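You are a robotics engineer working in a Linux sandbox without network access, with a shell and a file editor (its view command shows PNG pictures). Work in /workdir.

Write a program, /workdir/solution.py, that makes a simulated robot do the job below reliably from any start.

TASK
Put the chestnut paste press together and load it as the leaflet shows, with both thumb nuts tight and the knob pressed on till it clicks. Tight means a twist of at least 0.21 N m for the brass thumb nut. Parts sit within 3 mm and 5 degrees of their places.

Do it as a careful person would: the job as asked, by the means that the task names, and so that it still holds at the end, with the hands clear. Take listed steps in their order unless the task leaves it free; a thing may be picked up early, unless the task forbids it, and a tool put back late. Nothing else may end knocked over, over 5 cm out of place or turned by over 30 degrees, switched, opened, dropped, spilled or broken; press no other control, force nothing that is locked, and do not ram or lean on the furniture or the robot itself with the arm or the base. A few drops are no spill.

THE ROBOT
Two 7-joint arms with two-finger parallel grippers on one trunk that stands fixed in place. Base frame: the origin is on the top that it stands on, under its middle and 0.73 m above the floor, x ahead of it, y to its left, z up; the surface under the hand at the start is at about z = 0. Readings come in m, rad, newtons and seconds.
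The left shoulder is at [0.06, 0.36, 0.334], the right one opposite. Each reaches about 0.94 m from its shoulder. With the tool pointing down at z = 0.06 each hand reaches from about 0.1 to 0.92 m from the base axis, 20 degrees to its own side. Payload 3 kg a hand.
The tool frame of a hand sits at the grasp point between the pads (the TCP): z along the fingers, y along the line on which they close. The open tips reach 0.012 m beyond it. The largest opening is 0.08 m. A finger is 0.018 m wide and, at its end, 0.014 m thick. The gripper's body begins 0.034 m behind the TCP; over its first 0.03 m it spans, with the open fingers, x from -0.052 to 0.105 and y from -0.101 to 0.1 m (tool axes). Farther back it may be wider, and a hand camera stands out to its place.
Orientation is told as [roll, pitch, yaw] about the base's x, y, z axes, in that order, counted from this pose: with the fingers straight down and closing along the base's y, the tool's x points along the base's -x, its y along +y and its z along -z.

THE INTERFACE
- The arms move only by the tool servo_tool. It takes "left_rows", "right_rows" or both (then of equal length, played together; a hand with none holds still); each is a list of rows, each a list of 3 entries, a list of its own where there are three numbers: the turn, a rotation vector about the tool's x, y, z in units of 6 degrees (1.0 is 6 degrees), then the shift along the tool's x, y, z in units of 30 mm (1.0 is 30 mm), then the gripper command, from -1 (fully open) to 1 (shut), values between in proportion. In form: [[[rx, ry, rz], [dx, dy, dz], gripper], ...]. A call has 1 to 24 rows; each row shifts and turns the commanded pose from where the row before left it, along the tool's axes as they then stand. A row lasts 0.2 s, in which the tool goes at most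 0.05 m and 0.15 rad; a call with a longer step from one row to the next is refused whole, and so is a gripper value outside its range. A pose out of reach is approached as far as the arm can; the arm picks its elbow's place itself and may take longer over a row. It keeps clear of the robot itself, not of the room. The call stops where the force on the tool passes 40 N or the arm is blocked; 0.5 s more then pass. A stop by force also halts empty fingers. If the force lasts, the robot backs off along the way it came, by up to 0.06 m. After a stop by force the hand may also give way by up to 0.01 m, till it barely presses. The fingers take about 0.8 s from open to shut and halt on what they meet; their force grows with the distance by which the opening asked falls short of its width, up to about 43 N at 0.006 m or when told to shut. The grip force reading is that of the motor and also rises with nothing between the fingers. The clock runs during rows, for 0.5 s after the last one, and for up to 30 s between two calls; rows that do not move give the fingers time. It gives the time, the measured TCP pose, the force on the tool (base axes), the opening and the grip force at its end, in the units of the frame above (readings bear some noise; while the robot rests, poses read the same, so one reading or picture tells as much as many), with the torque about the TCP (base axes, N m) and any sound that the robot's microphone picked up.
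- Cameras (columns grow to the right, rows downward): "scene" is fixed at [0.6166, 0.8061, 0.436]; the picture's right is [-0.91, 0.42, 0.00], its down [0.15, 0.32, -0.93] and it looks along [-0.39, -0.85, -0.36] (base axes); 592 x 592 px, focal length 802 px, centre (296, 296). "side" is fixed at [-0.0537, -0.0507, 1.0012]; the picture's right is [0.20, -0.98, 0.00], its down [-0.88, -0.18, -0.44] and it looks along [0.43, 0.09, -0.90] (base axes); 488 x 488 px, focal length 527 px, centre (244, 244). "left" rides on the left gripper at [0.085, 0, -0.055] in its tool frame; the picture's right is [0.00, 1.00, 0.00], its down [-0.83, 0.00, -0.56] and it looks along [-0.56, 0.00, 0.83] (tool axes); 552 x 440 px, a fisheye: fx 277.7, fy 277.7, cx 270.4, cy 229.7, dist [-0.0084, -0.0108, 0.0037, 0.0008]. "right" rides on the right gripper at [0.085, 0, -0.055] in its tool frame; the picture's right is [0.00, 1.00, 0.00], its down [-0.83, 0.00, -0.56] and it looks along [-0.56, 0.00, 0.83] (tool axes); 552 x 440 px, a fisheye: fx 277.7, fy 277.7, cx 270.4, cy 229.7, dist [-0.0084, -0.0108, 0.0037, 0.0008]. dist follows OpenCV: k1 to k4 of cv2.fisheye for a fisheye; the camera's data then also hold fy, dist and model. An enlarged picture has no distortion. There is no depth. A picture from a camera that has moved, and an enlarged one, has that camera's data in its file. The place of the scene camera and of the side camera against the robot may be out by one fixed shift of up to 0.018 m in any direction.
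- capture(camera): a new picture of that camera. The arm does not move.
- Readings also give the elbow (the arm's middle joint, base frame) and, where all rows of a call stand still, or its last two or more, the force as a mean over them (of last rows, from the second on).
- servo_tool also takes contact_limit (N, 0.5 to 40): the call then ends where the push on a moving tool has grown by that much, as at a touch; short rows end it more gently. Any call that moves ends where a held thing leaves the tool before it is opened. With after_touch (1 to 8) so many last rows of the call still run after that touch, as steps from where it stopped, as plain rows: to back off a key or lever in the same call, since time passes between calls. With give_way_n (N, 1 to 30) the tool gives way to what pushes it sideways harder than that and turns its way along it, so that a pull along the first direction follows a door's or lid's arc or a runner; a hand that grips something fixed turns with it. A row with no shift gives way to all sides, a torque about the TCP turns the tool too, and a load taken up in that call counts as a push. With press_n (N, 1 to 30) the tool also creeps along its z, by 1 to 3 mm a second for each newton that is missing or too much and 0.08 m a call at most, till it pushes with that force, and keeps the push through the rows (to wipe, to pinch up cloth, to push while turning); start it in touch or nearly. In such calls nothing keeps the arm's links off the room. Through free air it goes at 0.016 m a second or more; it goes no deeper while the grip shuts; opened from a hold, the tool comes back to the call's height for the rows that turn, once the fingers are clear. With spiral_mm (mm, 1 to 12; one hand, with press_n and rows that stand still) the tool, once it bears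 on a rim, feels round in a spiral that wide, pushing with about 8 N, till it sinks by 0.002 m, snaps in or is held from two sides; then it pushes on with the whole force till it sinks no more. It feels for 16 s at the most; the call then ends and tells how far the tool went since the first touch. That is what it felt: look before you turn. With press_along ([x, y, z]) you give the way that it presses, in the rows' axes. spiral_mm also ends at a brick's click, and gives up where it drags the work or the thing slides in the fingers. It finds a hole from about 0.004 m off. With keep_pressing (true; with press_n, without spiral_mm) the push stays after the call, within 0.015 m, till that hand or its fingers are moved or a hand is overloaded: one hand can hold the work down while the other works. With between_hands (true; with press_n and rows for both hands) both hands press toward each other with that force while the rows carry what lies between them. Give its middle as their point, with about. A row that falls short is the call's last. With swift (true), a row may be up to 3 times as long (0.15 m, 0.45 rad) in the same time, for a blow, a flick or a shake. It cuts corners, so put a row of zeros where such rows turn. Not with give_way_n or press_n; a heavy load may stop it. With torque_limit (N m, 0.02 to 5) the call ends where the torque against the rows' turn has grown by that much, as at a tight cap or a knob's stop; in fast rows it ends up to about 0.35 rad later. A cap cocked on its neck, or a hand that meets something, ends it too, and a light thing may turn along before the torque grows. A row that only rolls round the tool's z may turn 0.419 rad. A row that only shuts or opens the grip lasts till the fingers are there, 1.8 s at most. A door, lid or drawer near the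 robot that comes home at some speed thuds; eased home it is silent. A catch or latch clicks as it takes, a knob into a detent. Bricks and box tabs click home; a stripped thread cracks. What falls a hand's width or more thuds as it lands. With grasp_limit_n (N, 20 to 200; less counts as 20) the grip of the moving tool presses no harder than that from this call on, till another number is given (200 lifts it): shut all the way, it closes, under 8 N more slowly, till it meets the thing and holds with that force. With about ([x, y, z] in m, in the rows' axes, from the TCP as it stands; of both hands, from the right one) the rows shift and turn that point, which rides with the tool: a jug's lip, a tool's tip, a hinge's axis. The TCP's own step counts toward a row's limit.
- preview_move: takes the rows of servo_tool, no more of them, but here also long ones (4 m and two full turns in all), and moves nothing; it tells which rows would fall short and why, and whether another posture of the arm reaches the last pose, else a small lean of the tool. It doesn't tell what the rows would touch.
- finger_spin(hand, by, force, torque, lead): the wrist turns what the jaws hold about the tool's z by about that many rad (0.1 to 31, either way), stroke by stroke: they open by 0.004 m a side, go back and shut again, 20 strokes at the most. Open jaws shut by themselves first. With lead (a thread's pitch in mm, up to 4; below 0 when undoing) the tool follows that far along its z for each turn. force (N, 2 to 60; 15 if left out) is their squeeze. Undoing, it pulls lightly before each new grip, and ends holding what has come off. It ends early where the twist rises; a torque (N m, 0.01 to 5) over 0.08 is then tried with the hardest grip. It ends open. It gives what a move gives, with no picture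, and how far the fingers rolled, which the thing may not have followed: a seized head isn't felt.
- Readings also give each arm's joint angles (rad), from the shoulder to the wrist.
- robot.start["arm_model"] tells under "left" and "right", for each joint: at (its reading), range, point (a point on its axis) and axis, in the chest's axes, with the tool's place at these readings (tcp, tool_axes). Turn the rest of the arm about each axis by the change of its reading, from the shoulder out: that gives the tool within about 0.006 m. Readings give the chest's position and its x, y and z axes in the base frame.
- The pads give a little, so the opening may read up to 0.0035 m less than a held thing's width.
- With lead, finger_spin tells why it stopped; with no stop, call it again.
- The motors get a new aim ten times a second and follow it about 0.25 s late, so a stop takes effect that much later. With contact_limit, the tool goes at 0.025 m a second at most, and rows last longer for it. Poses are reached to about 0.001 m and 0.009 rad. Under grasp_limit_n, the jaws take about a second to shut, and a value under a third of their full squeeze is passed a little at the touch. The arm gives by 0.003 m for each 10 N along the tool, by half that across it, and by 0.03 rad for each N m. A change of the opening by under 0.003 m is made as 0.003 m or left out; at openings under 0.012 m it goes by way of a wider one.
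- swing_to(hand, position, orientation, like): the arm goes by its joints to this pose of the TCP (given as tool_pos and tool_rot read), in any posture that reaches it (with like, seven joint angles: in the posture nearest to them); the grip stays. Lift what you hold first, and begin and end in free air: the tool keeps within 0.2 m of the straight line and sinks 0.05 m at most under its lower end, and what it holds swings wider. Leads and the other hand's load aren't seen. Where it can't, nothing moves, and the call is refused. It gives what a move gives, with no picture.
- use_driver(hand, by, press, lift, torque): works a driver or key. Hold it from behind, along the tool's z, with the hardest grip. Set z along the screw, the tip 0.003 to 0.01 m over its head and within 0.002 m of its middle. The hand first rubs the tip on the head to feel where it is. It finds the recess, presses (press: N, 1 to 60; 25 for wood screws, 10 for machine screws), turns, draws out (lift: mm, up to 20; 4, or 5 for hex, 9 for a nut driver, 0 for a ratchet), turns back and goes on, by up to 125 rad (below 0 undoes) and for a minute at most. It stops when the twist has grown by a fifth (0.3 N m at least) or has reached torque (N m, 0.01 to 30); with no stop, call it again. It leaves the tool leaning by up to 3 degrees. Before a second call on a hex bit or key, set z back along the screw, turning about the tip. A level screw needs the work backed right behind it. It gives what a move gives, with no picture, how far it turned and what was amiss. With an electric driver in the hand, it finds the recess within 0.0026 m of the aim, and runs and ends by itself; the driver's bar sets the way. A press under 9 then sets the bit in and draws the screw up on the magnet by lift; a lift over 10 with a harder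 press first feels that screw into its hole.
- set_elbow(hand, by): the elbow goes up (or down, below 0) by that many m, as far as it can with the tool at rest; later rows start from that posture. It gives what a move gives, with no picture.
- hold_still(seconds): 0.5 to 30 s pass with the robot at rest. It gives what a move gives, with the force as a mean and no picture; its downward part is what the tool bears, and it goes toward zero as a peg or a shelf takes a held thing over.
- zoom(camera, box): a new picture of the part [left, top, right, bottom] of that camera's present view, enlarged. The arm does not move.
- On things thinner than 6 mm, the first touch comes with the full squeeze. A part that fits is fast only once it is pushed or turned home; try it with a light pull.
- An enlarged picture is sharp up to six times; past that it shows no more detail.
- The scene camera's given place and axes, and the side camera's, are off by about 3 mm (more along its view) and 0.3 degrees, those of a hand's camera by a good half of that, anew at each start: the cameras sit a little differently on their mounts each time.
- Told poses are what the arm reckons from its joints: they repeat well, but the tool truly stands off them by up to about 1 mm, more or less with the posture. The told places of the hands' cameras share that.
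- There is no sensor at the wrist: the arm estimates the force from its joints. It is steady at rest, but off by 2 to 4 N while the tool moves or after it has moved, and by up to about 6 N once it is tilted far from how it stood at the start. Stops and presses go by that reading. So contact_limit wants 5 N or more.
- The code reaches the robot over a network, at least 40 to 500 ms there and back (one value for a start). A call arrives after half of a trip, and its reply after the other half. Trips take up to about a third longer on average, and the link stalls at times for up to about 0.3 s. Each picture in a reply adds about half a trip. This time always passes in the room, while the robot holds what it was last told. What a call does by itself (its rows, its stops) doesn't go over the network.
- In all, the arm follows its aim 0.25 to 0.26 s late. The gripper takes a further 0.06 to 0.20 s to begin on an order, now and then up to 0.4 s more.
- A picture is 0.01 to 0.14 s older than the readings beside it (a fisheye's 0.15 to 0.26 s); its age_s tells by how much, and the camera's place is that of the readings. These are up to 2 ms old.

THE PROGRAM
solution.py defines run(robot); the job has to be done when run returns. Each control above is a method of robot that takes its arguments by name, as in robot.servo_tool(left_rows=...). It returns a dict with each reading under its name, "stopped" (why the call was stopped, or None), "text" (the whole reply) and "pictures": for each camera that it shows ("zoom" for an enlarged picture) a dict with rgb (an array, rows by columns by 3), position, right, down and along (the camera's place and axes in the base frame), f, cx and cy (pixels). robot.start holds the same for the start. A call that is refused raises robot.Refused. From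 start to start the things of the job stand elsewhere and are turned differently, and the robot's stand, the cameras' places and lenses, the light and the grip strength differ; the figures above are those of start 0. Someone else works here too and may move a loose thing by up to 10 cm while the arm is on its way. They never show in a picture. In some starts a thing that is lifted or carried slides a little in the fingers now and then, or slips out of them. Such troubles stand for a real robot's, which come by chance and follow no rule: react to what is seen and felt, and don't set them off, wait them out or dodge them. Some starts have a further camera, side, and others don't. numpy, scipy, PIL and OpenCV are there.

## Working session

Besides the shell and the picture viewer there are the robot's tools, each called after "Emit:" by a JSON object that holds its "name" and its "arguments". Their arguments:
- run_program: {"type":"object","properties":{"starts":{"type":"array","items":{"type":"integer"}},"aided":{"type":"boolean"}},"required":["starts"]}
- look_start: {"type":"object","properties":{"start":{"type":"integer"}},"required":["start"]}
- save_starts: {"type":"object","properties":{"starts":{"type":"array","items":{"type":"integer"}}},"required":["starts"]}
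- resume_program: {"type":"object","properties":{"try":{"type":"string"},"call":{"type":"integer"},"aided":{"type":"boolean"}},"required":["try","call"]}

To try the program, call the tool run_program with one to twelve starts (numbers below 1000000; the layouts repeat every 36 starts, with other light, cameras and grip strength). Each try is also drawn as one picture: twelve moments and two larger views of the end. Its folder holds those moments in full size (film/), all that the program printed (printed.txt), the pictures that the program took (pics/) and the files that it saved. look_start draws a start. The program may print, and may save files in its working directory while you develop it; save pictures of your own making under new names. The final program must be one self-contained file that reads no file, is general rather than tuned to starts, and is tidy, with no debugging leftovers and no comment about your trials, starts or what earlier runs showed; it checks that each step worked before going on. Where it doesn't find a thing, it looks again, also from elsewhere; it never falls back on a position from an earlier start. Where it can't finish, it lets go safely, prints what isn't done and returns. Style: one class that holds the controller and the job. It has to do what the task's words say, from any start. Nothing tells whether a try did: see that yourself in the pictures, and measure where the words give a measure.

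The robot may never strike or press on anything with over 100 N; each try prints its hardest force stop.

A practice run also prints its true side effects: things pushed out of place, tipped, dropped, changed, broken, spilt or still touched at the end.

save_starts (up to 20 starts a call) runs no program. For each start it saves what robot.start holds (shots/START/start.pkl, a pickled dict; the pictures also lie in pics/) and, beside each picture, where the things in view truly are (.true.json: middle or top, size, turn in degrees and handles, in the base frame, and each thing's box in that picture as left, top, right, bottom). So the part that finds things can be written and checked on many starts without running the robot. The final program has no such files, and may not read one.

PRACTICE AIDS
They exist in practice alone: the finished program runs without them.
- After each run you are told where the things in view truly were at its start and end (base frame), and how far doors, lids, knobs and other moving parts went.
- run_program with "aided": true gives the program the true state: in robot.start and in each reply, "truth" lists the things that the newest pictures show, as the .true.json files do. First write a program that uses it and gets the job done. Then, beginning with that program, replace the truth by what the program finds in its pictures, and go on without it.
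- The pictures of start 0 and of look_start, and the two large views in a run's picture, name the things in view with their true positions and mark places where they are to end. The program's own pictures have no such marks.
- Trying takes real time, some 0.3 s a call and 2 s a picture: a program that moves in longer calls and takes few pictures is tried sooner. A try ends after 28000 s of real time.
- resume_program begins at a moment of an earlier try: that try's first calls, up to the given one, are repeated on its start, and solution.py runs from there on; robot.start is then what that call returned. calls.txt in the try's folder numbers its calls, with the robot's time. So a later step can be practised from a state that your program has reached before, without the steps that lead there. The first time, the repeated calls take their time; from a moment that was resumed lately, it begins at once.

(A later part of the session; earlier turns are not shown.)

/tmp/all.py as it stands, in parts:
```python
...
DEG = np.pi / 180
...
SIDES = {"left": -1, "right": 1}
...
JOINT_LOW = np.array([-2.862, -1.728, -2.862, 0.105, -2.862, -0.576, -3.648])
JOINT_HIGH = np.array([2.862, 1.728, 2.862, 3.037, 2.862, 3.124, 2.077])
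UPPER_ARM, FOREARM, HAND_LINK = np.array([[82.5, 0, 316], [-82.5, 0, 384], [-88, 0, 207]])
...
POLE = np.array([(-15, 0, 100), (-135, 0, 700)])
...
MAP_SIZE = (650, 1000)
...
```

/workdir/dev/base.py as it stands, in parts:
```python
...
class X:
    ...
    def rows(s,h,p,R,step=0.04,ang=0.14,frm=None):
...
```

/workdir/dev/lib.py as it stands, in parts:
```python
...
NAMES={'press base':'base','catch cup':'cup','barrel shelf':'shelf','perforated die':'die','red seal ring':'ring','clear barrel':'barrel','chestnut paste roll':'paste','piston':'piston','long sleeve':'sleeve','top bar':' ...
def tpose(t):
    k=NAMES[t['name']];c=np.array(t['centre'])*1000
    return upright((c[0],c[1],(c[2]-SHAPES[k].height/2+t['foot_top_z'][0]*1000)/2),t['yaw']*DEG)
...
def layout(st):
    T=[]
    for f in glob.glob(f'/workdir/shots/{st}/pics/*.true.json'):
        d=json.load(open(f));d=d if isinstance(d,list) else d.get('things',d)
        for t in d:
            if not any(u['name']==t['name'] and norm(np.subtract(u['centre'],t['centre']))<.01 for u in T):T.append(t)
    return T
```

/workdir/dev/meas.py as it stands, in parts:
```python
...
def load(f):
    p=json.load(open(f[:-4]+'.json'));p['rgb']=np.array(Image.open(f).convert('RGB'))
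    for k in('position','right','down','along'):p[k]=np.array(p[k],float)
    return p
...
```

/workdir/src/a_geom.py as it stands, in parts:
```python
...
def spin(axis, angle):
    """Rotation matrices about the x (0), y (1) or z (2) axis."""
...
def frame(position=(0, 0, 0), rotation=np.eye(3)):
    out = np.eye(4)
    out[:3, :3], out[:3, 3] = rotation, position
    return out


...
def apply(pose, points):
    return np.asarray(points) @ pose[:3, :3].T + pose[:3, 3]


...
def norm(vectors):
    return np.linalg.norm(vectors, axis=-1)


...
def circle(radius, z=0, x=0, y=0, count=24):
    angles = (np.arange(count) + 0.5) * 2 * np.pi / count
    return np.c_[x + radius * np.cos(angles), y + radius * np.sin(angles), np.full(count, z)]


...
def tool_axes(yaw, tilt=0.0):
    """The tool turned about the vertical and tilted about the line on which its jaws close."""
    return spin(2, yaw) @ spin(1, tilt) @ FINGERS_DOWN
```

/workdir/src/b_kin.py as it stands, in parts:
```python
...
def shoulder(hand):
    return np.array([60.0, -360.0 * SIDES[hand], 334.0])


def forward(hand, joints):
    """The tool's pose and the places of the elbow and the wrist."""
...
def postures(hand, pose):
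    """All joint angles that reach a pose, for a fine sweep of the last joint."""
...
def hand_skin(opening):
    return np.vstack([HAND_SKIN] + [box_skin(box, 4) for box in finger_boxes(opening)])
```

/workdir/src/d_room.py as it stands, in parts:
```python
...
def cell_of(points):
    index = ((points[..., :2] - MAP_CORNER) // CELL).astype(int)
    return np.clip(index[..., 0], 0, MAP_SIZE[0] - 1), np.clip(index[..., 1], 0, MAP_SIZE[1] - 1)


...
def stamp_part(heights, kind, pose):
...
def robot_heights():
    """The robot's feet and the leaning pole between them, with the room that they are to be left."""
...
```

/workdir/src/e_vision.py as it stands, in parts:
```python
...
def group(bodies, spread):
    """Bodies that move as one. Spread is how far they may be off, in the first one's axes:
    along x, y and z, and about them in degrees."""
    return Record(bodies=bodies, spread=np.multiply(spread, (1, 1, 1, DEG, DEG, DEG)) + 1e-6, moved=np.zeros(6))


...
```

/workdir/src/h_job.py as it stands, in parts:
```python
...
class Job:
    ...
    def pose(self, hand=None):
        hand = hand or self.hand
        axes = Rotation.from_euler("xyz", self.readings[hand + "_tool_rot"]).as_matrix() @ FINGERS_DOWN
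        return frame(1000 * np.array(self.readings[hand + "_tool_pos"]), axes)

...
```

View /workdir/pics/a.png

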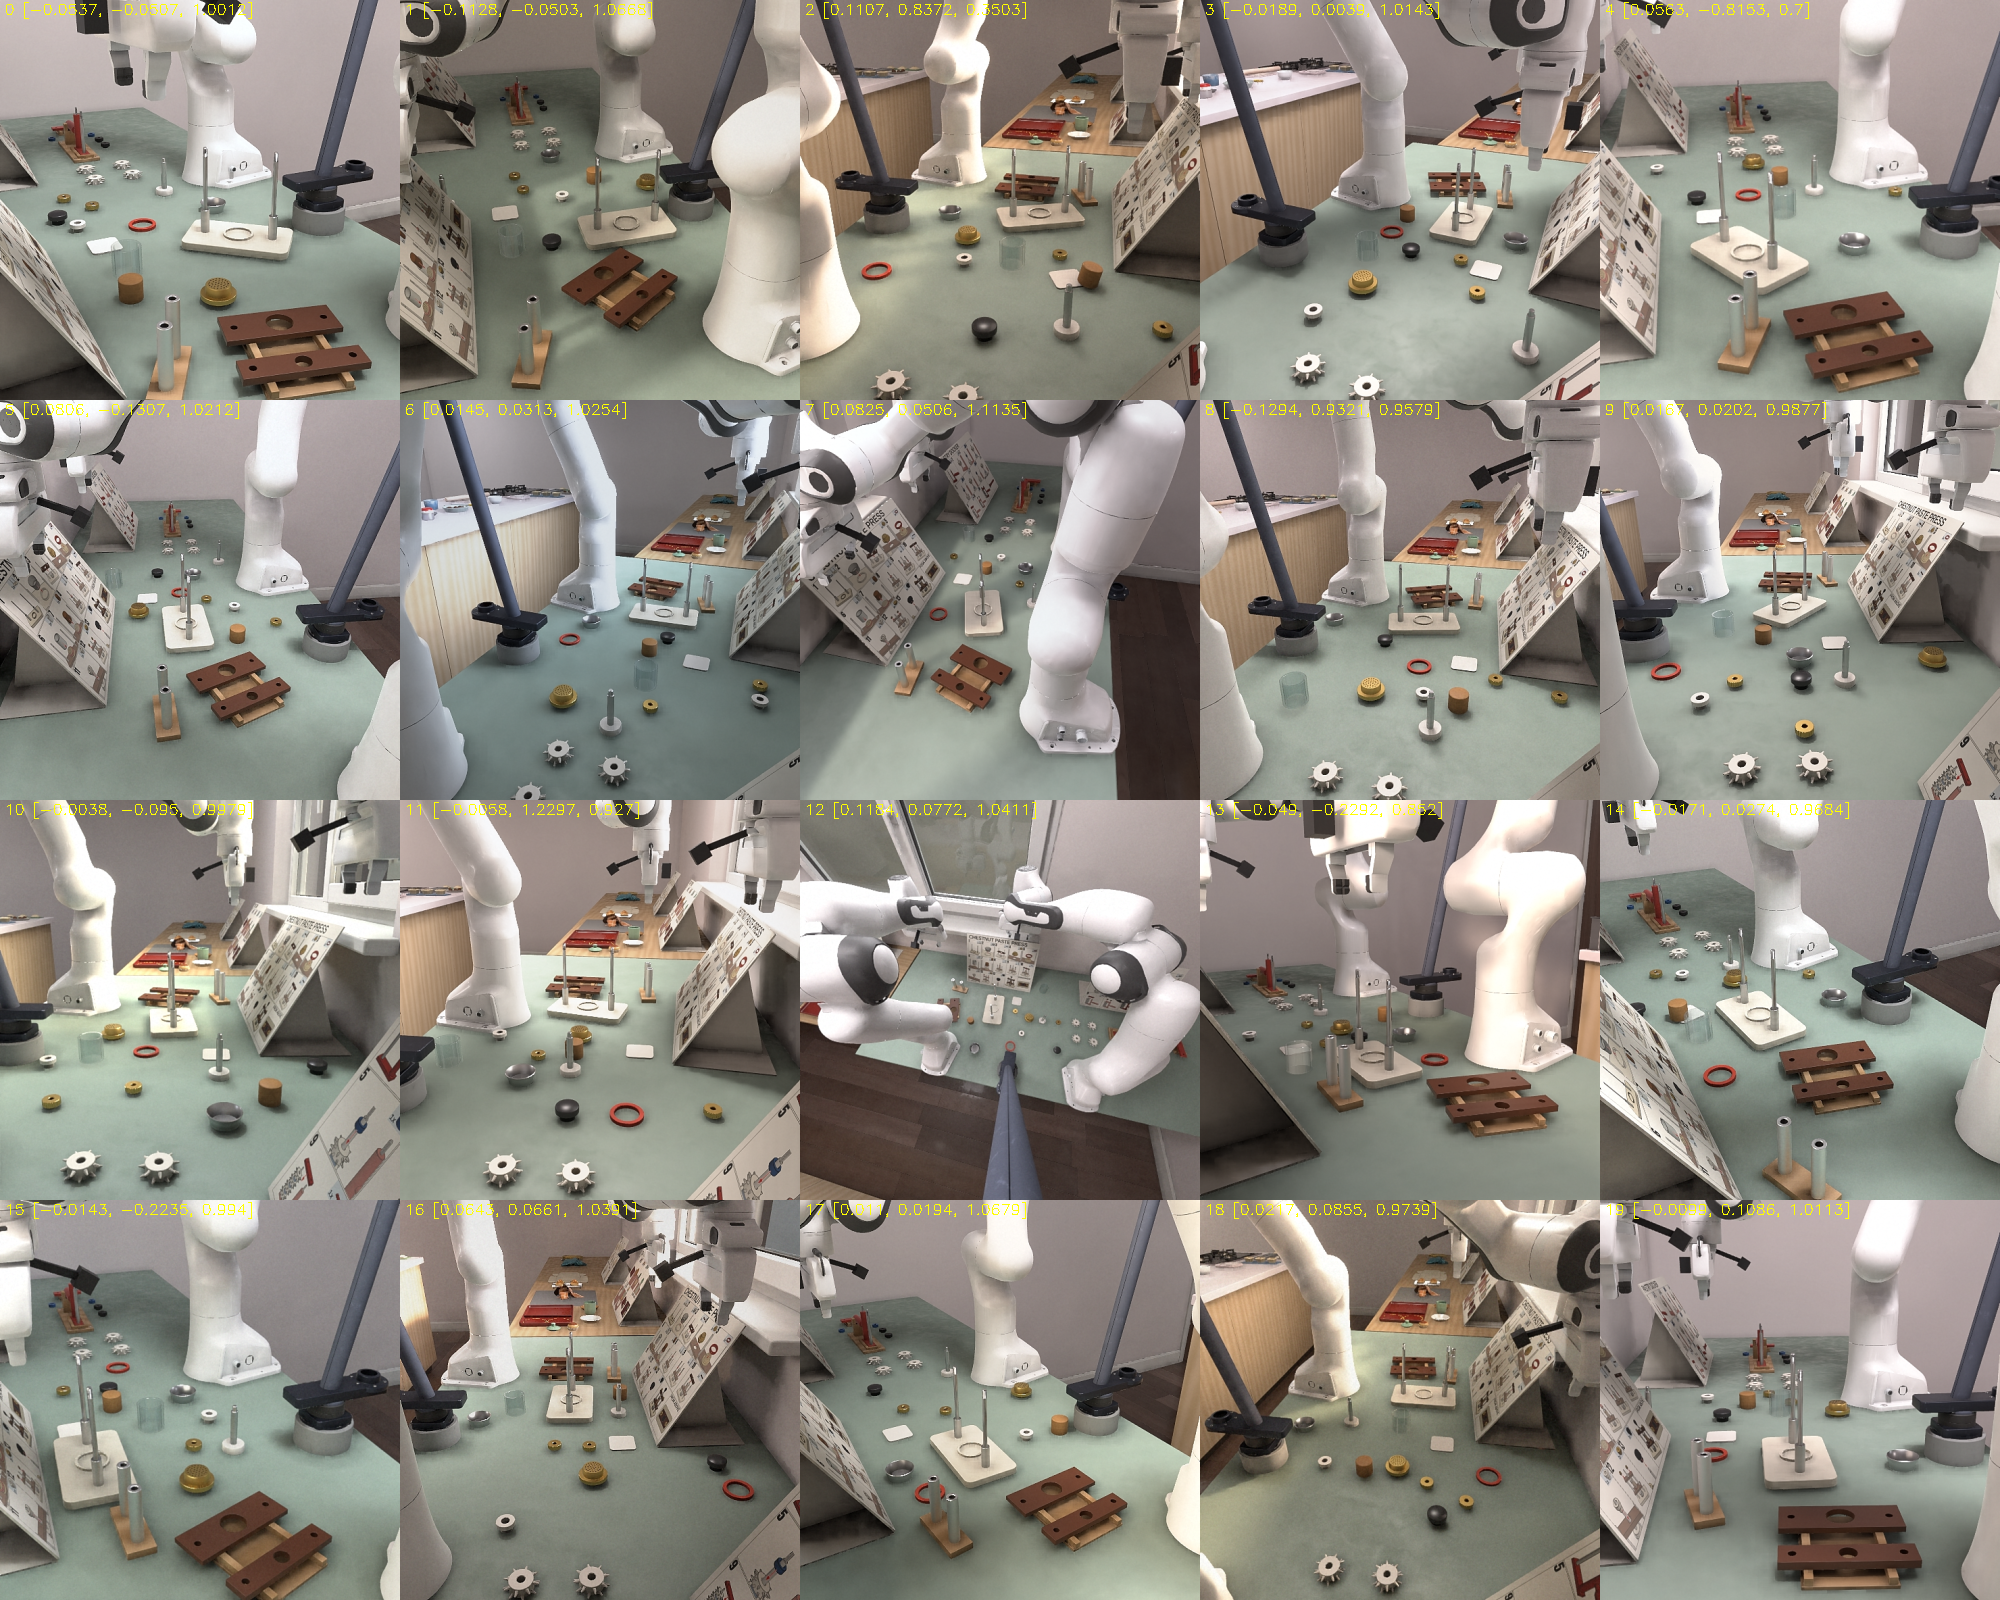

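```bash
cd /workdir/dev && python3 - <<'EOF'
from lib import *
def seg(p,a,b):
    t=np.clip((p-a)@(b-a)/((b-a)@(b-a)),0,1);return norm(p-a-t[...,None]*(b-a))
for q in [[1.576,-0.15,-0.003,2.332,-0.005,0.96,-3.311],[2.854,-0.136,-1.278,2.41,-0.187,0.78,-3.175],[-0.62,0.11,2.19,2.4,-0.13,0.8,1.67],[-0.03,0.19,1.59,2.42,-0.28,0.75,1.78],[0.24,0.24,1.31,2.43,-0.37,0.68,1.84],[0.4,0.32,1.13,2.43,-0.49,0.63,1.92],[0.55,0.37,0.96,2.42,-0.57,0.57,1.98],[0.7,0.42,0.8,2.41,-0.64,0.52,2.03],[0.76,0.48,0.72,2.39,-0.72,0.48,2.08],[-0.39,0.39,2.03,2.31,-0.4,1.05,1.88]]:
    T,e,w=forward('left',np.array(q));L=np.linspace(e,w,20);d=seg(L,*POLE.astype(float));f=apply(T,[(0,0,-207),(0,0,-100)])
    print(T[:3,3].round(),'wrist',w.round(),'d wrist %.0f min fore %.0f at %d'%(d[-1],d.min(),d.argmin()),'link7',seg(f,*POLE.astype(float)).round(),'to z axis',norm(L[:,:2]).min().round(),L[norm(L[:,:2]).argmin()].round())
O=pickle.load(open('/workdir/runs/023_start0/out.pkl','rb'));print(type(O),len(O),O[0])
EOF
sed -n '/^def run/,$p' /workdir/runs/023_start0/solution.py | tail -32 | cut -c1-260
```

```text
[  59. -124.  299.] wrist [ 59. -36. 506.] d wrist 157 min fore 155 at 18 link7 [196. 181.] to z axis 59.0 [ 59.   2. 522.]
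[  58. -124.  227.] wrist [ 70. -37. 434.] d wrist 153 min fore 153 at 19 link7 [185. 170.] to z axis 73.0 [ 73.  -2. 457.]
[  62. -126.  242.] wrist [ 69. -36. 448.] d wrist 155 min fore 155 at 18 link7 [189. 175.] to z axis 71.0 [ 71.  -1. 469.]
[  63. -123.  209.] wrist [ 80. -38. 416.] d wrist 160 min fore 160 at 19 link7 [186. 170.] to z axis 84.0 [ 84.  -4. 440.]
[  60. -125.  180.] wrist [ 84. -39. 387.] d wrist 158 min fore 158 at 19 link7 [180. 166.] to z axis 89.0 [ 89.  -8. 413.]
[  60. -125.  149.] wrist [ 91. -42. 356.] d wrist 160 min fore 160 at 19 link7 [177. 162.] to z axis 98.0 [ 94. -27. 370.]
[  61. -128.  122.] wrist [ 96. -45. 328.] d wrist 160 min fore 160 at 19 link7 [174. 161.] to z axis 104.0 [100. -31. 343.]
[  58. -125.   91.] wrist [ 96. -46. 298.] d wrist 155 min fore 155 at 19 link7 [167. 154.] to z axis 105.0 [103. -21. 330.]
[  60. -127.   68.] wrist [103. -49. 275.] d wrist 157 min fore 157 at 19 link7 [165. 153.] to z axis 112.0 [106. -37. 291.]
[  58. -122.  307.] wrist [ 85. -38. 514.] d wrist 184 min fore 184 at 19 link7 [196. 180.] to z axis 92.0 [ 90. -19. 521.]
<class 'list'> 756 ('left', (20, 100, -135, 0), array([[  0.71,   0.71,   0.  ,  20.  ],
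       [  0.71,  -0.71,   0.  , 100.  ],
       [  0.  ,   0.  ,  -1.  ,  20.  ],
       [  0.  ,   0.  ,   0.  ,   1.  ]]), 'every row is in reach')
def run(robot):
    Job(robot).run()

import pickle
def run(robot):
    s=Job(robot);s.get_ready();out=[]
    def sw(h,q):
        s.hand=h;s.swing(np.array(q))
    for h,o in(('left','right'),('right','left')):
        sw(o,[-1.57,*PARKED[1:]]);sw(h,[0.6,-.5,0,2.5,0,1.14,0]);P=s.pose();sg=-SIDES[h]
        def ask(T,tag):
            A=raised(T,270);rows=[]
            for a,b in((P,A),(A,T)):rows.append([(turn_between(a,b)/(6*DEG)).tolist(),((b[:3,3]-a[:3,3])@a[:3,:3]/30).tolist(),0.5])
            try:t=robot.preview_move(**{h+'_rows':rows})['text']
            except robot.Refused as e:t='REFUSED '+str(e)
            out.append((h,tag,T,t));pickle.dump(out,open('out.pkl','wb'))
        for x in(20,60,100,140):
            for y in(60,100,140,180,225):
                if np.hypot(x,y)<95:continue
                for yaw in(-135,-90,-45,0,45,90):
                    for side in(1,-1):ask(frame((x,sg*side*y,20),tool_axes(sg*yaw*DEG)),(x,side*y,yaw,0))
                b=np.arctan2(y-360,x-60)
                for d in(-30,0,30):
                    for tilt in(24,36,48):ask(frame((x,sg*y,20),tool_axes(sg*(b+d*DEG),tilt*DEG)),(x,y,d,tilt))
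```

```bash
cd /workdir/dev && cat > m4.py <<'EOF'
from lib import *
import re,collections
def seg(p,a,b):
    t=np.clip((p-a)@(b-a)/((b-a)@(b-a)),0,1);return norm(p-a-t[...,None]*(b-a))
def fk(h,Q):
    s=SIDES[h];U=spin(2,s*Q[:,0])@spin(1,Q[:,1])@spin(2,s*Q[:,2]);L=U@spin(1,Q[:,3]);e=shoulder(h)+U@UPPER_ARM;return e,e+L@FOREARM
O=pickle.load(open('/workdir/runs/023_start0/out.pkl','rb'));rows=[]
for h,tag,T,t in O:
    why='ok' if 'every row' in t else re.search(r'\(row \d: ([^;]*);',t).group(1)[:38]+('*' if 'another posture' in t else '')
    Q=postures(h,T)
    if not len(Q):rows.append((why,tag,h,-1,-1,-1,-1));continue
    e,w=fk(h,Q);d=seg(np.linspace(e,w,10),*POLE.astype(float)).min(0);f=seg(apply(T,[(0,0,-207),(0,0,-150),(0,0,-100),(0,0,-50)]),*POLE.astype(float))
    rows.append((why,tag,h,d.max(),f[0],f[2],f[3]))
print(collections.Counter(r[0] for r in rows))
for why in sorted({r[0] for r in rows}):
    A=np.array([r[3:] for r in rows if r[0]==why]);print(why,len(A));print(np.percentile(A,[0,5,25,50,75,100],axis=0).T.round())
print([(r[1],r[2][0],round(r[3]),round(r[4])) for r in sorted(rows,key=lambda r:r[3]) if r[0]=='ok'][:25])
EOF
python3 m4.py
```

```text
Counter({'ok': 295, "the arm would meet the robot's body": 282, "the arm would meet the robot's body*": 59, 'joint 2, 4 at its end (1 is at the sho*': 41, 'the arm would meet the other arm': 40, 'joint 2, 4 at its end (1 is at the sho': 16, 'joint 2, 4, 7 at its end (1 is at the *': 10, 'joint 2, 7 at its end (1 is at the sho': 4, 'joint 2, 7 at its end (1 is at the sho*': 4, 'joint 4, 7 at its end (1 is at the sho': 2, 'joint 7 at its end (1 is at the should': 2, "the arm can't take that pose from this*": 1})
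joint 2, 4 at its end (1 is at the sho 16
[[180. 180. 280. 322. 339. 339.]
 [224. 224. 231. 252. 252. 264.]
 [215. 215. 236. 238. 239. 253.]
 [216. 216. 237. 239. 243. 259.]]
joint 2, 4 at its end (1 is at the sho* 41
[[220. 220. 251. 280. 311. 339.]
 [152. 152. 171. 196. 226. 252.]
 [145. 145. 160. 182. 210. 238.]
 [147. 147. 162. 184. 211. 239.]]
joint 2, 4, 7 at its end (1 is at the * 10
[[224. 224. 257. 261. 283. 303.]
 [170. 170. 189. 196. 205. 227.]
 [154. 154. 182. 184. 196. 215.]
 [155. 155. 184. 186. 197. 216.]]
joint 2, 7 at its end (1 is at the sho 4
[[203. 203. 203. 211. 220. 220.]
 [116. 116. 116. 134. 152. 152.]
 [107. 107. 107. 126. 145. 145.]
 [110. 110. 110. 129. 147. 147.]]
joint 2, 7 at its end (1 is at the sho* 4
[[228. 228. 228. 240. 252. 252.]
 [140. 140. 140. 156. 171. 171.]
 [126. 126. 126. 143. 160. 160.]
 [129. 129. 129. 145. 162. 162.]]
joint 4, 7 at its end (1 is at the sho 2
[[236. 236. 236. 236. 236. 236.]
 [150. 150. 150. 150. 150. 150.]
 [131. 131. 131. 131. 131. 131.]
 [133. 133. 133. 133. 133. 133.]]
joint 7 at its end (1 is at the should 2
[[272. 272. 272. 272. 272. 272.]
 [286. 286. 286. 286. 286. 286.]
 [274. 274. 274. 274. 274. 274.]
 [275. 275. 275. 275. 275. 275.]]
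ok 295
[[159. 177. 203. 236. 274. 395.]
 [ 76.  93. 148. 187. 212. 331.]
 [ 96. 111. 149. 174. 197. 290.]
 [110. 129. 163. 184. 204. 283.]]
the arm can't take that pose from this* 1
[[269. 269. 269. 269. 269. 269.]
 [187. 187. 187. 187. 187. 187.]
 [167. 167. 167. 167. 167. 167.]
 [169. 169. 169. 169. 169. 169.]]
the arm would meet the other arm 40
[[156. 168. 199. 222. 246. 272.]
 [205. 226. 233. 246. 264. 286.]
 [196. 214. 228. 238. 253. 274.]
 [197. 215. 230. 239. 254. 275.]]
the arm would meet the robot's body 282
[[ 91. 109. 156. 213. 250. 362.]
 [ 12.  36. 116. 167. 227. 307.]
 [ 38.  69. 115. 175. 223. 280.]
 [ 84.  94. 129. 186. 230. 278.]]
the arm would meet the robot's body* 59
[[116. 139. 169. 205. 237. 362.]
 [ 87. 116. 152. 171. 189. 286.]
 [107. 107. 145. 160. 182. 274.]
 [110. 110. 147. 162. 184. 275.]]
[((20, 140, -30, 24), 'l', 159, 76), ((20, 140, -30, 24), 'r', 159, 76), ((60, 225, -30, 48), 'l', 160, 92), ((60, 225, -30, 48), 'r', 160, 92), ((100, 100, -30, 36), 'l', 163, 88), ((100, 100, -30, 36), 'r', 163, 88), ((100, 180, -30, 48), 'l', 167, 86), ((100, 180, -30, 48), 'r', 167, 86), ((60, 140, -30, 24), 'l', 170, 86), ((60, 140, -30, 24), 'r', 170, 86), ((60, 180, 0, 48), 'l', 174, 89), ((60, 180, 0, 48), 'r', 174, 89), ((100, 140, -30, 36), 'l', 176, 93), ((100, 140, -30, 36), 'r', 176, 93), ((100, 60, -30, 24), 'l', 177, 104), ((100, 60, -30, 24), 'r', 177, 104), ((60, 140, 0, 36), 'l', 177, 93), ((60, 140, 0, 36), 'r', 177, 93), ((20, -180, -45, 0), 'l', 177, 189), ((20, -180, -45, 0), 'r', 177, 189), ((100, -60, 0, 0), 'l', 178, 150), ((100, -60, 0, 0), 'r', 178, 150), ((20, -180, -90, 0), 'l', 178, 189), ((20, -180, -90, 0), 'r', 178, 189), ((20, 180, -30, 36), 'l', 178, 95)]
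```

```bash
cd /workdir/dev && cat > m5.py <<'EOF'
from lib import *
import re,collections
exec(open('m4.py').read().split("O=pickle")[0].split("import re,collections")[1])
O=pickle.load(open('/workdir/runs/023_start0/out.pkl','rb'));rows=[]
for h,tag,T,t in O:
    if h!='left':continue
    why='ok' if 'every row' in t else re.search(r'\(row \d: ([^;]*);',t).group(1)[:38]+('*' if 'another posture' in t else '')
    Q=postures(h,T)
    if not len(Q) or not(why=='ok' or why.endswith('body')):continue
    e,w=fk(h,Q);d=seg(np.linspace(e,w,10),*POLE.astype(float)).min(0)
    if d.max()<175 or tag[1]<0:continue
    P=apply(T,hand_skin(20));r=norm(P[:,:2]-(60,360));k=d>155
    rw=norm(w[k,:2]-(60,360)).max();sw=norm(w[k]-shoulder(h)).max()
    rows.append((r.min(),why[:3],tag,P[r.argmin()].round(),round(rw),round(sw),round(norm(apply(T,(0,0,-150))[:2]-(60,360))),round(Q[k,3].min(),2),round(Q[k,1].min(),2)))
for r in sorted(rows,key=lambda r:r[0]):
    if (r[1]=='ok' and r[0]<125) or (r[1]!='ok' and r[0]>70):print(round(r[0]),*r[1:])
EOF
python3 m5.py
```

```text
71 the (60, 225, 0, 36) [ 57. 289. 110.] 225 252 223 2.91 -1.46
72 the (140, 225, -90, 0) [126. 330.  94.] 238 261 157 2.89 -0.3
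75 the (60, 225, -30, 36) [ 80. 288. 110.] 220 244 216 2.94 -1.68
75 the (60, 225, 30, 36) [ 40. 288. 110.] 219 244 216 2.94 -1.69
75 the (60, 180, -90, 0) [ 57. 285.  94.] 262 283 180 2.82 -0.37
75 the (140, 225, 0, 24) [ 96. 294.  95.] 318 355 218 2.59 -1.65
76 the (20, 225, 0, 36) [ 36. 288. 110.] 231 258 229 2.9 -1.69
76 the (100, 225, 0, 36) [ 79. 286. 110.] 231 258 229 2.9 -1.69
79 the (60, 180, 0, 0) [ 60. 281.  70.] 262 283 180 2.82 -0.36
79 the (20, 180, -90, 0) [ 34. 285.  94.] 240 263 184 2.88 -0.39
80 the (20, 180, 0, 0) [ 51. 281. 125.] 251 273 184 2.85 -0.39
80 the (100, 180, 0, 0) [ 69. 281. 125.] 266 287 184 2.81 -0.39
81 the (20, 225, -30, 36) [ 57. 279. 110.] 219 249 222 2.92 -1.64
81 the (20, 225, 30, 36) [ 19. 291. 110.] 219 249 222 2.93 -1.44
81 the (100, 225, -30, 36) [101. 291. 110.] 225 249 222 2.92 -1.64
81 the (100, 225, 30, 36) [ 63. 279. 110.] 225 249 222 2.93 -1.6
83 the (60, 225, 90, 0) [ 60. 277. 106.] 215 240 135 2.95 -0.27
84 the (140, 225, 30, 24) [ 76. 277.  95.] 313 348 212 2.61 -0.63
86 the (20, 225, 90, 0) [ 36. 277. 106.] 222 246 141 2.93 -0.28
86 the (100, 225, 90, 0) [ 84. 277. 106.] 222 246 141 2.93 -0.28
87 the (20, 180, -45, 0) [ 69. 273. 125.] 251 273 184 2.85 -0.38
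87 the (100, 180, -135, 0) [ 51. 273. 125.] 266 287 184 2.81 -0.38
87 the (100, 180, 45, 0) [ 51. 273. 125.] 266 287 184 2.81 -0.38
88 the (20, 225, 45, 0) [ 45. 273. 106.] 222 246 141 2.93 -0.28
91 ok (60, 225, 0, 48) [ 57. 269. 121.] 267 302 246 2.76 -1.69
92 the (140, 180, 45, 0) [ 91. 273. 125.] 279 299 197 2.77 -0.48
93 ok (140, 225, 0, 36) [105. 279. 110.] 247 273 245 2.85 -1.63
96 the (20, 225, -30, 48) [ 42. 266. 121.] 254 295 244 2.78 -1.67
96 ok (100, 225, -30, 48) [ 97. 271. 121.] 269 298 244 2.77 -1.62
96 ok (100, 225, 30, 48) [ 78. 266. 121.] 254 295 244 2.78 -1.68
96 ok (20, 225, 30, 48) [ 23. 271. 121.] 254 295 244 2.78 -1.68
96 ok (140, 225, -30, 36) [125. 289. 110.] 241 264 237 2.88 -1.6
96 ok (140, 225, 30, 36) [ 91. 269. 110.] 241 264 237 2.88 -1.62
97 ok (100, 225, 0, 48) [ 85. 267. 121.] 273 307 252 2.75 -1.68
98 ok (60, 180, 0, 24) [ 57. 262.  95.] 225 247 241 2.93 -1.67
99 the (20, 180, -135, 0) [ 84. 264.  94.] 251 273 184 2.85 -0.38
99 the (100, 180, -45, 0) [ 36. 264.  94.] 266 287 184 2.81 -0.38
100 the (60, 180, -45, 0) [109. 273. 125.] 262 283 180 2.82 -0.36
100 the (60, 180, 45, 0) [ 11. 273. 125.] 262 283 180 2.82 -0.36
103 ok (20, 180, 0, 24) [ 35. 260.  95.] 230 252 245 2.92 -1.62
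103 ok (100, 180, 0, 24) [ 80. 259.  95.] 345 380 245 2.51 -1.61
104 the (140, 225, 90, 0) [ 63. 256. 125.] 238 261 157 2.89 -0.3
106 ok (60, 180, -30, 24) [ 89. 258.  95.] 221 240 235 2.95 -1.69
106 ok (60, 180, 30, 24) [ 31. 258.  95.] 332 369 235 2.55 -1.69
110 ok (20, 180, -30, 24) [ 65. 250.  95.] 225 245 239 2.94 -1.65
110 ok (20, 180, 30, 24) [  9. 262.  95.] 221 245 239 2.94 -1.64
110 ok (100, 180, -30, 24) [111. 262.  95.] 225 245 239 2.94 -1.66
110 ok (100, 180, 30, 24) [ 55. 250.  95.] 340 373 239 2.53 -1.66
112 ok (140, 225, -30, 48) [125. 269. 121.] 284 312 260 2.73 -1.62
112 ok (140, 225, 30, 48) [108. 259. 121.] 268 308 260 2.74 -1.67
113 ok (140, 225, 0, 48) [115. 262. 121.] 289 321 268 2.7 -1.67
115 ok (140, 180, 0, 24) [104. 254.  95.] 358 391 258 2.47 -1.62
116 ok (60, 180, 0, 36) [ 57. 244. 110.] 270 294 268 2.79 -1.65
119 ok (60, 180, 30, 36) [ 40. 243. 110.] 253 284 260 2.82 -1.67
120 ok (100, 180, 0, 36) [ 83. 242. 110.] 274 298 273 2.77 -1.63
123 ok (140, 180, 30, 24) [ 82. 239.  95.] 353 384 252 2.5 -1.65
123 ok (140, 180, -30, 24) [135. 263.  95.] 238 256 252 2.9 -1.64
123 ok (100, 180, -30, 36) [106. 246. 110.] 268 288 264 2.8 -0.46
123 ok (20, 180, -30, 36) [ 53. 237. 110.] 257 287 264 2.81 -1.62
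123 ok (100, 180, 30, 36) [ 67. 237. 110.] 260 287 264 2.81 -1.63
123 ok (20, 180, 30, 36) [ 14. 246. 110.] 257 287 264 2.81 -1.63
159 the (20, 100, 0, 0) [ 51. 201. 125.] 294 313 263 2.73 -1.7
167 the (20, 100, -45, 0) [ 69. 193. 125.] 295 314 263 2.72 -1.69
174 the (60, 100, -45, 0) [109. 193. 125.] 333 350 260 2.61 -1.7
174 the (60, 100, 45, 0) [ 11. 193. 125.] 333 350 260 2.61 -1.68
175 the (60, 140, 30, 48) [ 50. 185. 121.] 325 359 321 2.58 -1.66
179 the (20, 140, 30, 48) [ 18. 186. 121.] 328 362 325 2.57 -0.79
185 the (60, 100, 30, 24) [ 31. 178.  95.] 290 312 314 2.73 -1.47
188 the (100, 100, 30, 24) [ 60. 172.  95.] 294 316 317 2.72 -1.67
198 the (60, 100, 30, 36) [ 40. 163. 110.] 328 353 339 2.6 -1.64
199 the (100, 100, 0, 36) [ 87. 163. 110.] 350 369 351 2.55 -0.6
201 the (100, 100, 30, 36) [ 71. 159. 110.] 331 355 342 2.59 -1.64
215 the (60, 100, 30, 48) [ 50. 145. 121.] 362 393 361 2.47 -0.73
217 the (100, 60, -45, 0) [ 36. 144.  94.] 386 401 303 2.44 -1.69
218 the (100, 100, 30, 48) [ 83. 143. 121.] 365 395 364 2.46 -1.67
219 the (100, 100, 0, 48) [ 91. 143. 121.] 390 414 375 2.39 -0.8
221 the (100, 60, 0, 24) [ 86. 141.  95.] 345 360 364 2.57 -0.56
227 the (100, 60, 30, 24) [ 61. 133.  95.] 331 351 357 2.61 -1.56
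238 the (100, 60, 0, 36) [ 89. 123. 110.] 388 405 391 2.42 -0.72
241 the (100, 60, 30, 36) [ 72. 120. 110.] 368 390 382 2.48 -1.65
258 the (100, 60, 30, 48) [ 84. 104. 121.] 401 429 403 2.34 -0.73
258 the (100, 60, 0, 48) [ 91. 103. 121.] 427 448 414 2.27 -0.93
265 the (140, 60, -30, 48) [138. 106. 121.] 428 445 411 2.29 -0.98
266 the (140, 60, 0, 48) [131. 103. 121.] 435 456 422 2.25 -0.82
```

```bash
cd /workdir/dev && cat > m6.py <<'EOF'
from lib import *
for z in (20,80,170,230,290):
  print('z',z)
  for r in (190,210,230,250,270,290,310):
    best=[]
    for yaw in range(0,360,30):
        Q=postures('left',frame((60+r,360,z),tool_axes(yaw*DEG)))
        best+=list(Q)
    if not best:print('  ',r,None);continue
    Q=np.array(best);room=np.minimum(Q-JOINT_LOW,JOINT_HIGH-Q);k=room.min(1).argmax();c=(3*np.exp(-room/.15).sum(1)+.5*Q[:,4]**2+.5*Q[:,2]**2).argmin();print('  ',r,len(Q),Q[k],'%.2f'%room[k].min(),Q[c],forward('left',Q[c])[1].round())
EOF
python3 m6.py
```

```text
z 20
   190 3142 [ 0.2   0.31  0.02  2.82  2.64 -0.02 -1.38] 0.22 [ 0.59  0.29 -0.2   2.91  2.27  0.07 -0.3 ] [208. 280. 614.]
   210 3721 [ 0.12  0.33  0.09  2.77  2.59 -0.06 -2.39] 0.27 [-0.53  0.29  0.15  2.88 -2.13  0.05 -0.87] [212. 435. 613.]
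   230 4866 [ 0.04  0.35  0.16  2.71  2.54 -0.1  -1.82] 0.32 [ 0.47  0.3  -0.1   2.86  1.98  0.03 -0.03] [217. 290. 612.]
   250 6788 [-0.04  0.38  0.24  2.66  2.48 -0.14 -0.22] 0.38 [ 0.38  0.3  -0.03  2.84  1.8   0.01 -1.45] [221. 298. 611.]
   270 5873 [ 0.15  0.41 -0.36  2.63 -2.3  -0.19 -3.11] 0.39 [-0.27  0.3  -0.06  2.84 -1.57 -0.02 -1.38] [225. 411. 611.]
   290 6364 [ 0.16  0.45 -0.32  2.52 -2.52 -0.23  0.84] 0.34 [-0.24  0.3  -0.05  2.84 -1.29 -0.02 -0.57] [226. 405. 611.]
   310 6130 [-0.19  0.48  0.33  2.45  2.56 -0.28  1.71] 0.30 [ 0.23  0.3   0.01  2.84  1.01 -0.   -0.77] [228. 320. 611.]
z 80
   190 3956 [-0.84  0.12  1.02  2.86  2.68 -0.24 -2.  ] 0.18 [-1.1   0.18  1.36  2.91  2.41 -0.26 -0.6 ] [165. 388. 642.]
   210 4384 [-0.75  0.17  0.93  2.8   2.63 -0.27 -1.95] 0.23 [ 1.01  0.22 -1.26  2.86 -2.35 -0.3  -0.49] [177. 322. 636.]
   230 4080 [-0.7   0.21  0.87  2.75  2.59 -0.3   1.22] 0.27 [-0.94  0.27  1.18  2.8   2.31 -0.34 -1.59] [189. 408. 630.]
   250 3752 [-0.61  0.24  0.76  2.68  2.62 -0.33  0.12] 0.24 [-0.88  0.31  1.1   2.73  2.31 -0.38 -1.1 ] [201. 415. 623.]
   270 4246 [ 0.54  0.27 -0.67  2.61 -2.64 -0.36  0.46] 0.22 [ 1.97  0.71 -1.51  2.98  1.44  0.71 -1.96] [ 53. 135. 571.]
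   290 4924 [-0.48  0.31  0.6   2.54  2.67 -0.39  0.54] 0.19 [ 1.87  0.57 -1.48  2.93  1.33  0.58 -0.36] [ 87. 168. 597.]
   310 6377 [ 1.88  1.18 -1.43  2.85  1.59  1.15 -3.04] 0.18 [ 0.   -0.02 -0.    2.99 -0.    0.17  0.  ] [136. 360. 652.]
z 170
   190 None
   210 None
   230 None
   250 None
   270 386 [ 2.09  1.67 -1.74  2.98  1.42  1.7  -1.42] 0.05 [ 0.94 -1.22 -1.26  3.01 -1.22  1.26 -2.34] [-47. 638. 467.]
   290 1510 [ 2.02  1.61 -1.74  2.92  1.41  1.65  1.71] 0.11 [-0.79 -0.77  1.04  2.99  0.92  0.86 -0.62] [-23. 174. 589.]
   310 3128 [ 1.96  1.55 -1.73  2.86  1.41  1.6   1.18] 0.17 [ 0.01 -0.42 -0.01  3.   -0.01  0.57 -1.04] [  6. 361. 656.]
z 230
   190 None
   210 None
   230 None
   250 492 [ 2.1   1.67 -2.02  2.98  1.14  1.74 -3.51] 0.06 [ 0.89 -1.42 -1.02  3.01 -1.01  1.49 -1.32] [-78. 642. 424.]
   270 1636 [ 2.05  1.62 -2.    2.93  1.16  1.7  -2.99] 0.11 [-0.79 -1.13  0.92  2.98  0.86  1.23 -0.13] [-81. 127. 515.]
   290 3132 [ 1.99  1.56 -1.97  2.87  1.18  1.67 -0.38] 0.16 [-0.5  -0.8   0.59  2.97  0.51  0.95 -0.38] [-75. 235. 604.]
   310 3214 [-1.94  1.51  1.95  2.82 -1.19  1.63  1.42] 0.22 [ 0.   -0.61 -0.    2.94 -0.    0.82  0.  ] [-54. 360. 640.]
z 290
   190 None
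   210 744 [-2.18  1.67  2.35  2.98 -0.81  1.78  0.84] 0.06 [ 0.75 -1.5  -0.68  3.01 -0.68  1.6  -0.38] [-131.  611.  421.]
   230 2068 [-2.12  1.62  2.3   2.93 -0.87  1.76 -2.28] 0.10 [ 0.63 -1.3  -0.61  2.99 -0.59  1.42 -1.03] [-144.  566.  485.]
   250 3109 [ 2.07  1.58 -2.25  2.89  0.91  1.74 -3.49] 0.15 [-0.57 -1.15  0.56  2.95  0.53  1.31 -1.51] [-135.  182.  526.]
   270 3224 [ 2.02  1.53 -2.21  2.84  0.94  1.71  1.74] 0.20 [ 0.   -0.91 -0.    2.94 -0.    1.11 -1.04] [-139.  361.  593.]
   290 3312 [ 1.98  1.48 -2.17  2.79  0.97  1.68 -2.44] 0.25 [ 0.   -0.82 -0.    2.89 -0.    1.07  0.  ] [-114.  360.  610.]
   310 3372 [ 1.94  1.43 -2.14  2.74  0.99  1.65  1.23] 0.30 [ 0.   -0.73 -0.    2.84 -0.    1.03  0.  ] [-90. 360. 624.]
```

```bash
cd /workdir/dev && cat > maps.py <<'EOF'
from lib import *
ims=[]
for st in map(int,sys.argv[1:]):
    T=layout(st);H=robot_heights().copy()
    im=np.full(MAP_SIZE+(3,),235,np.uint8);im[H>0]=(150,150,170)
    for t in T:
        if t['name'] in NAMES:
            b=Record(kind=NAMES[t['name']],pose=tpose(t));h=np.zeros(MAP_SIZE,np.float32);stamp_part(h,b.kind,b.pose);im[h>0]=(200,120,60);im[h>60]=(60,60,200)
            if b.kind=='base':print(st,b.pose[:2,3].round(),round(t['yaw']),[[round(norm(apply(b.pose,(x,0,0))[:2]-shoulder(h)[:2])) for h in SIDES] for x in(-62,62)],end=' | ')
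        else:
            c=np.array(t['centre'])*1000;cv2.circle(im,tuple(int(v) for v in cell_of(c)[::-1]),4,(0,150,0),-1)
    im=np.ascontiguousarray(im[130:520,230:820][::-1,::-1]);ims.append(im)
W=np.vstack([np.hstack(ims[i:i+4]) for i in range(0,len(ims),4)]);Image.fromarray(cv2.resize(W,None,fx=.8,fy=.8,interpolation=cv2.INTER_AREA)).save('/workdir/pics/a.png')
EOF
python3 maps.py $(seq 0 19)
```

```text
0 [181.   6.] 140 [[428, 367], [323, 412]] | 1 [165.  45.] 1 [[319, 406], [356, 439]] | 2 [334. 104.] 24 [[355, 490], [403, 590]] | 3 [307. 286.] -90 [[247, 750], [282, 634]] | 4 [350.  -2.] 124 [[526, 447], [402, 482]] | 5 [ 309. -114.] -88 [[480, 395], [592, 311]] | 6 [285. 318.] 3 [[169, 694], [290, 739]] | 7 [294.  70.] 107 [[431, 448], [316, 535]] | 8 [281. 182.] 15 [[252, 550], [324, 625]] | 9 [314. 192.] 51 [[305, 548], [317, 668]] | 10 [298. 200.] -81 [[249, 662], [332, 557]] | 11 [270. 413.] 168 [[274, 807], [163, 800]] | 12 [319. 141.] 4 [[298, 534], [386, 599]] | 13 [306. 280.] -90 [[247, 744], [284, 628]] | 14 [242. -90.] -87 [[427, 377], [544, 279]] | 15 [396. -47.] -92 [[483, 505], [576, 418]] | 16 [293. 149.] -92 [[278, 617], [357, 503]] | 17 [306. -20.] -90 [[402, 471], [506, 371]] | 18 [342. 324.] 1 [[223, 717], [346, 767]] | 19 [277.  14.] -91 [[358, 487], [462, 379]] | 
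```

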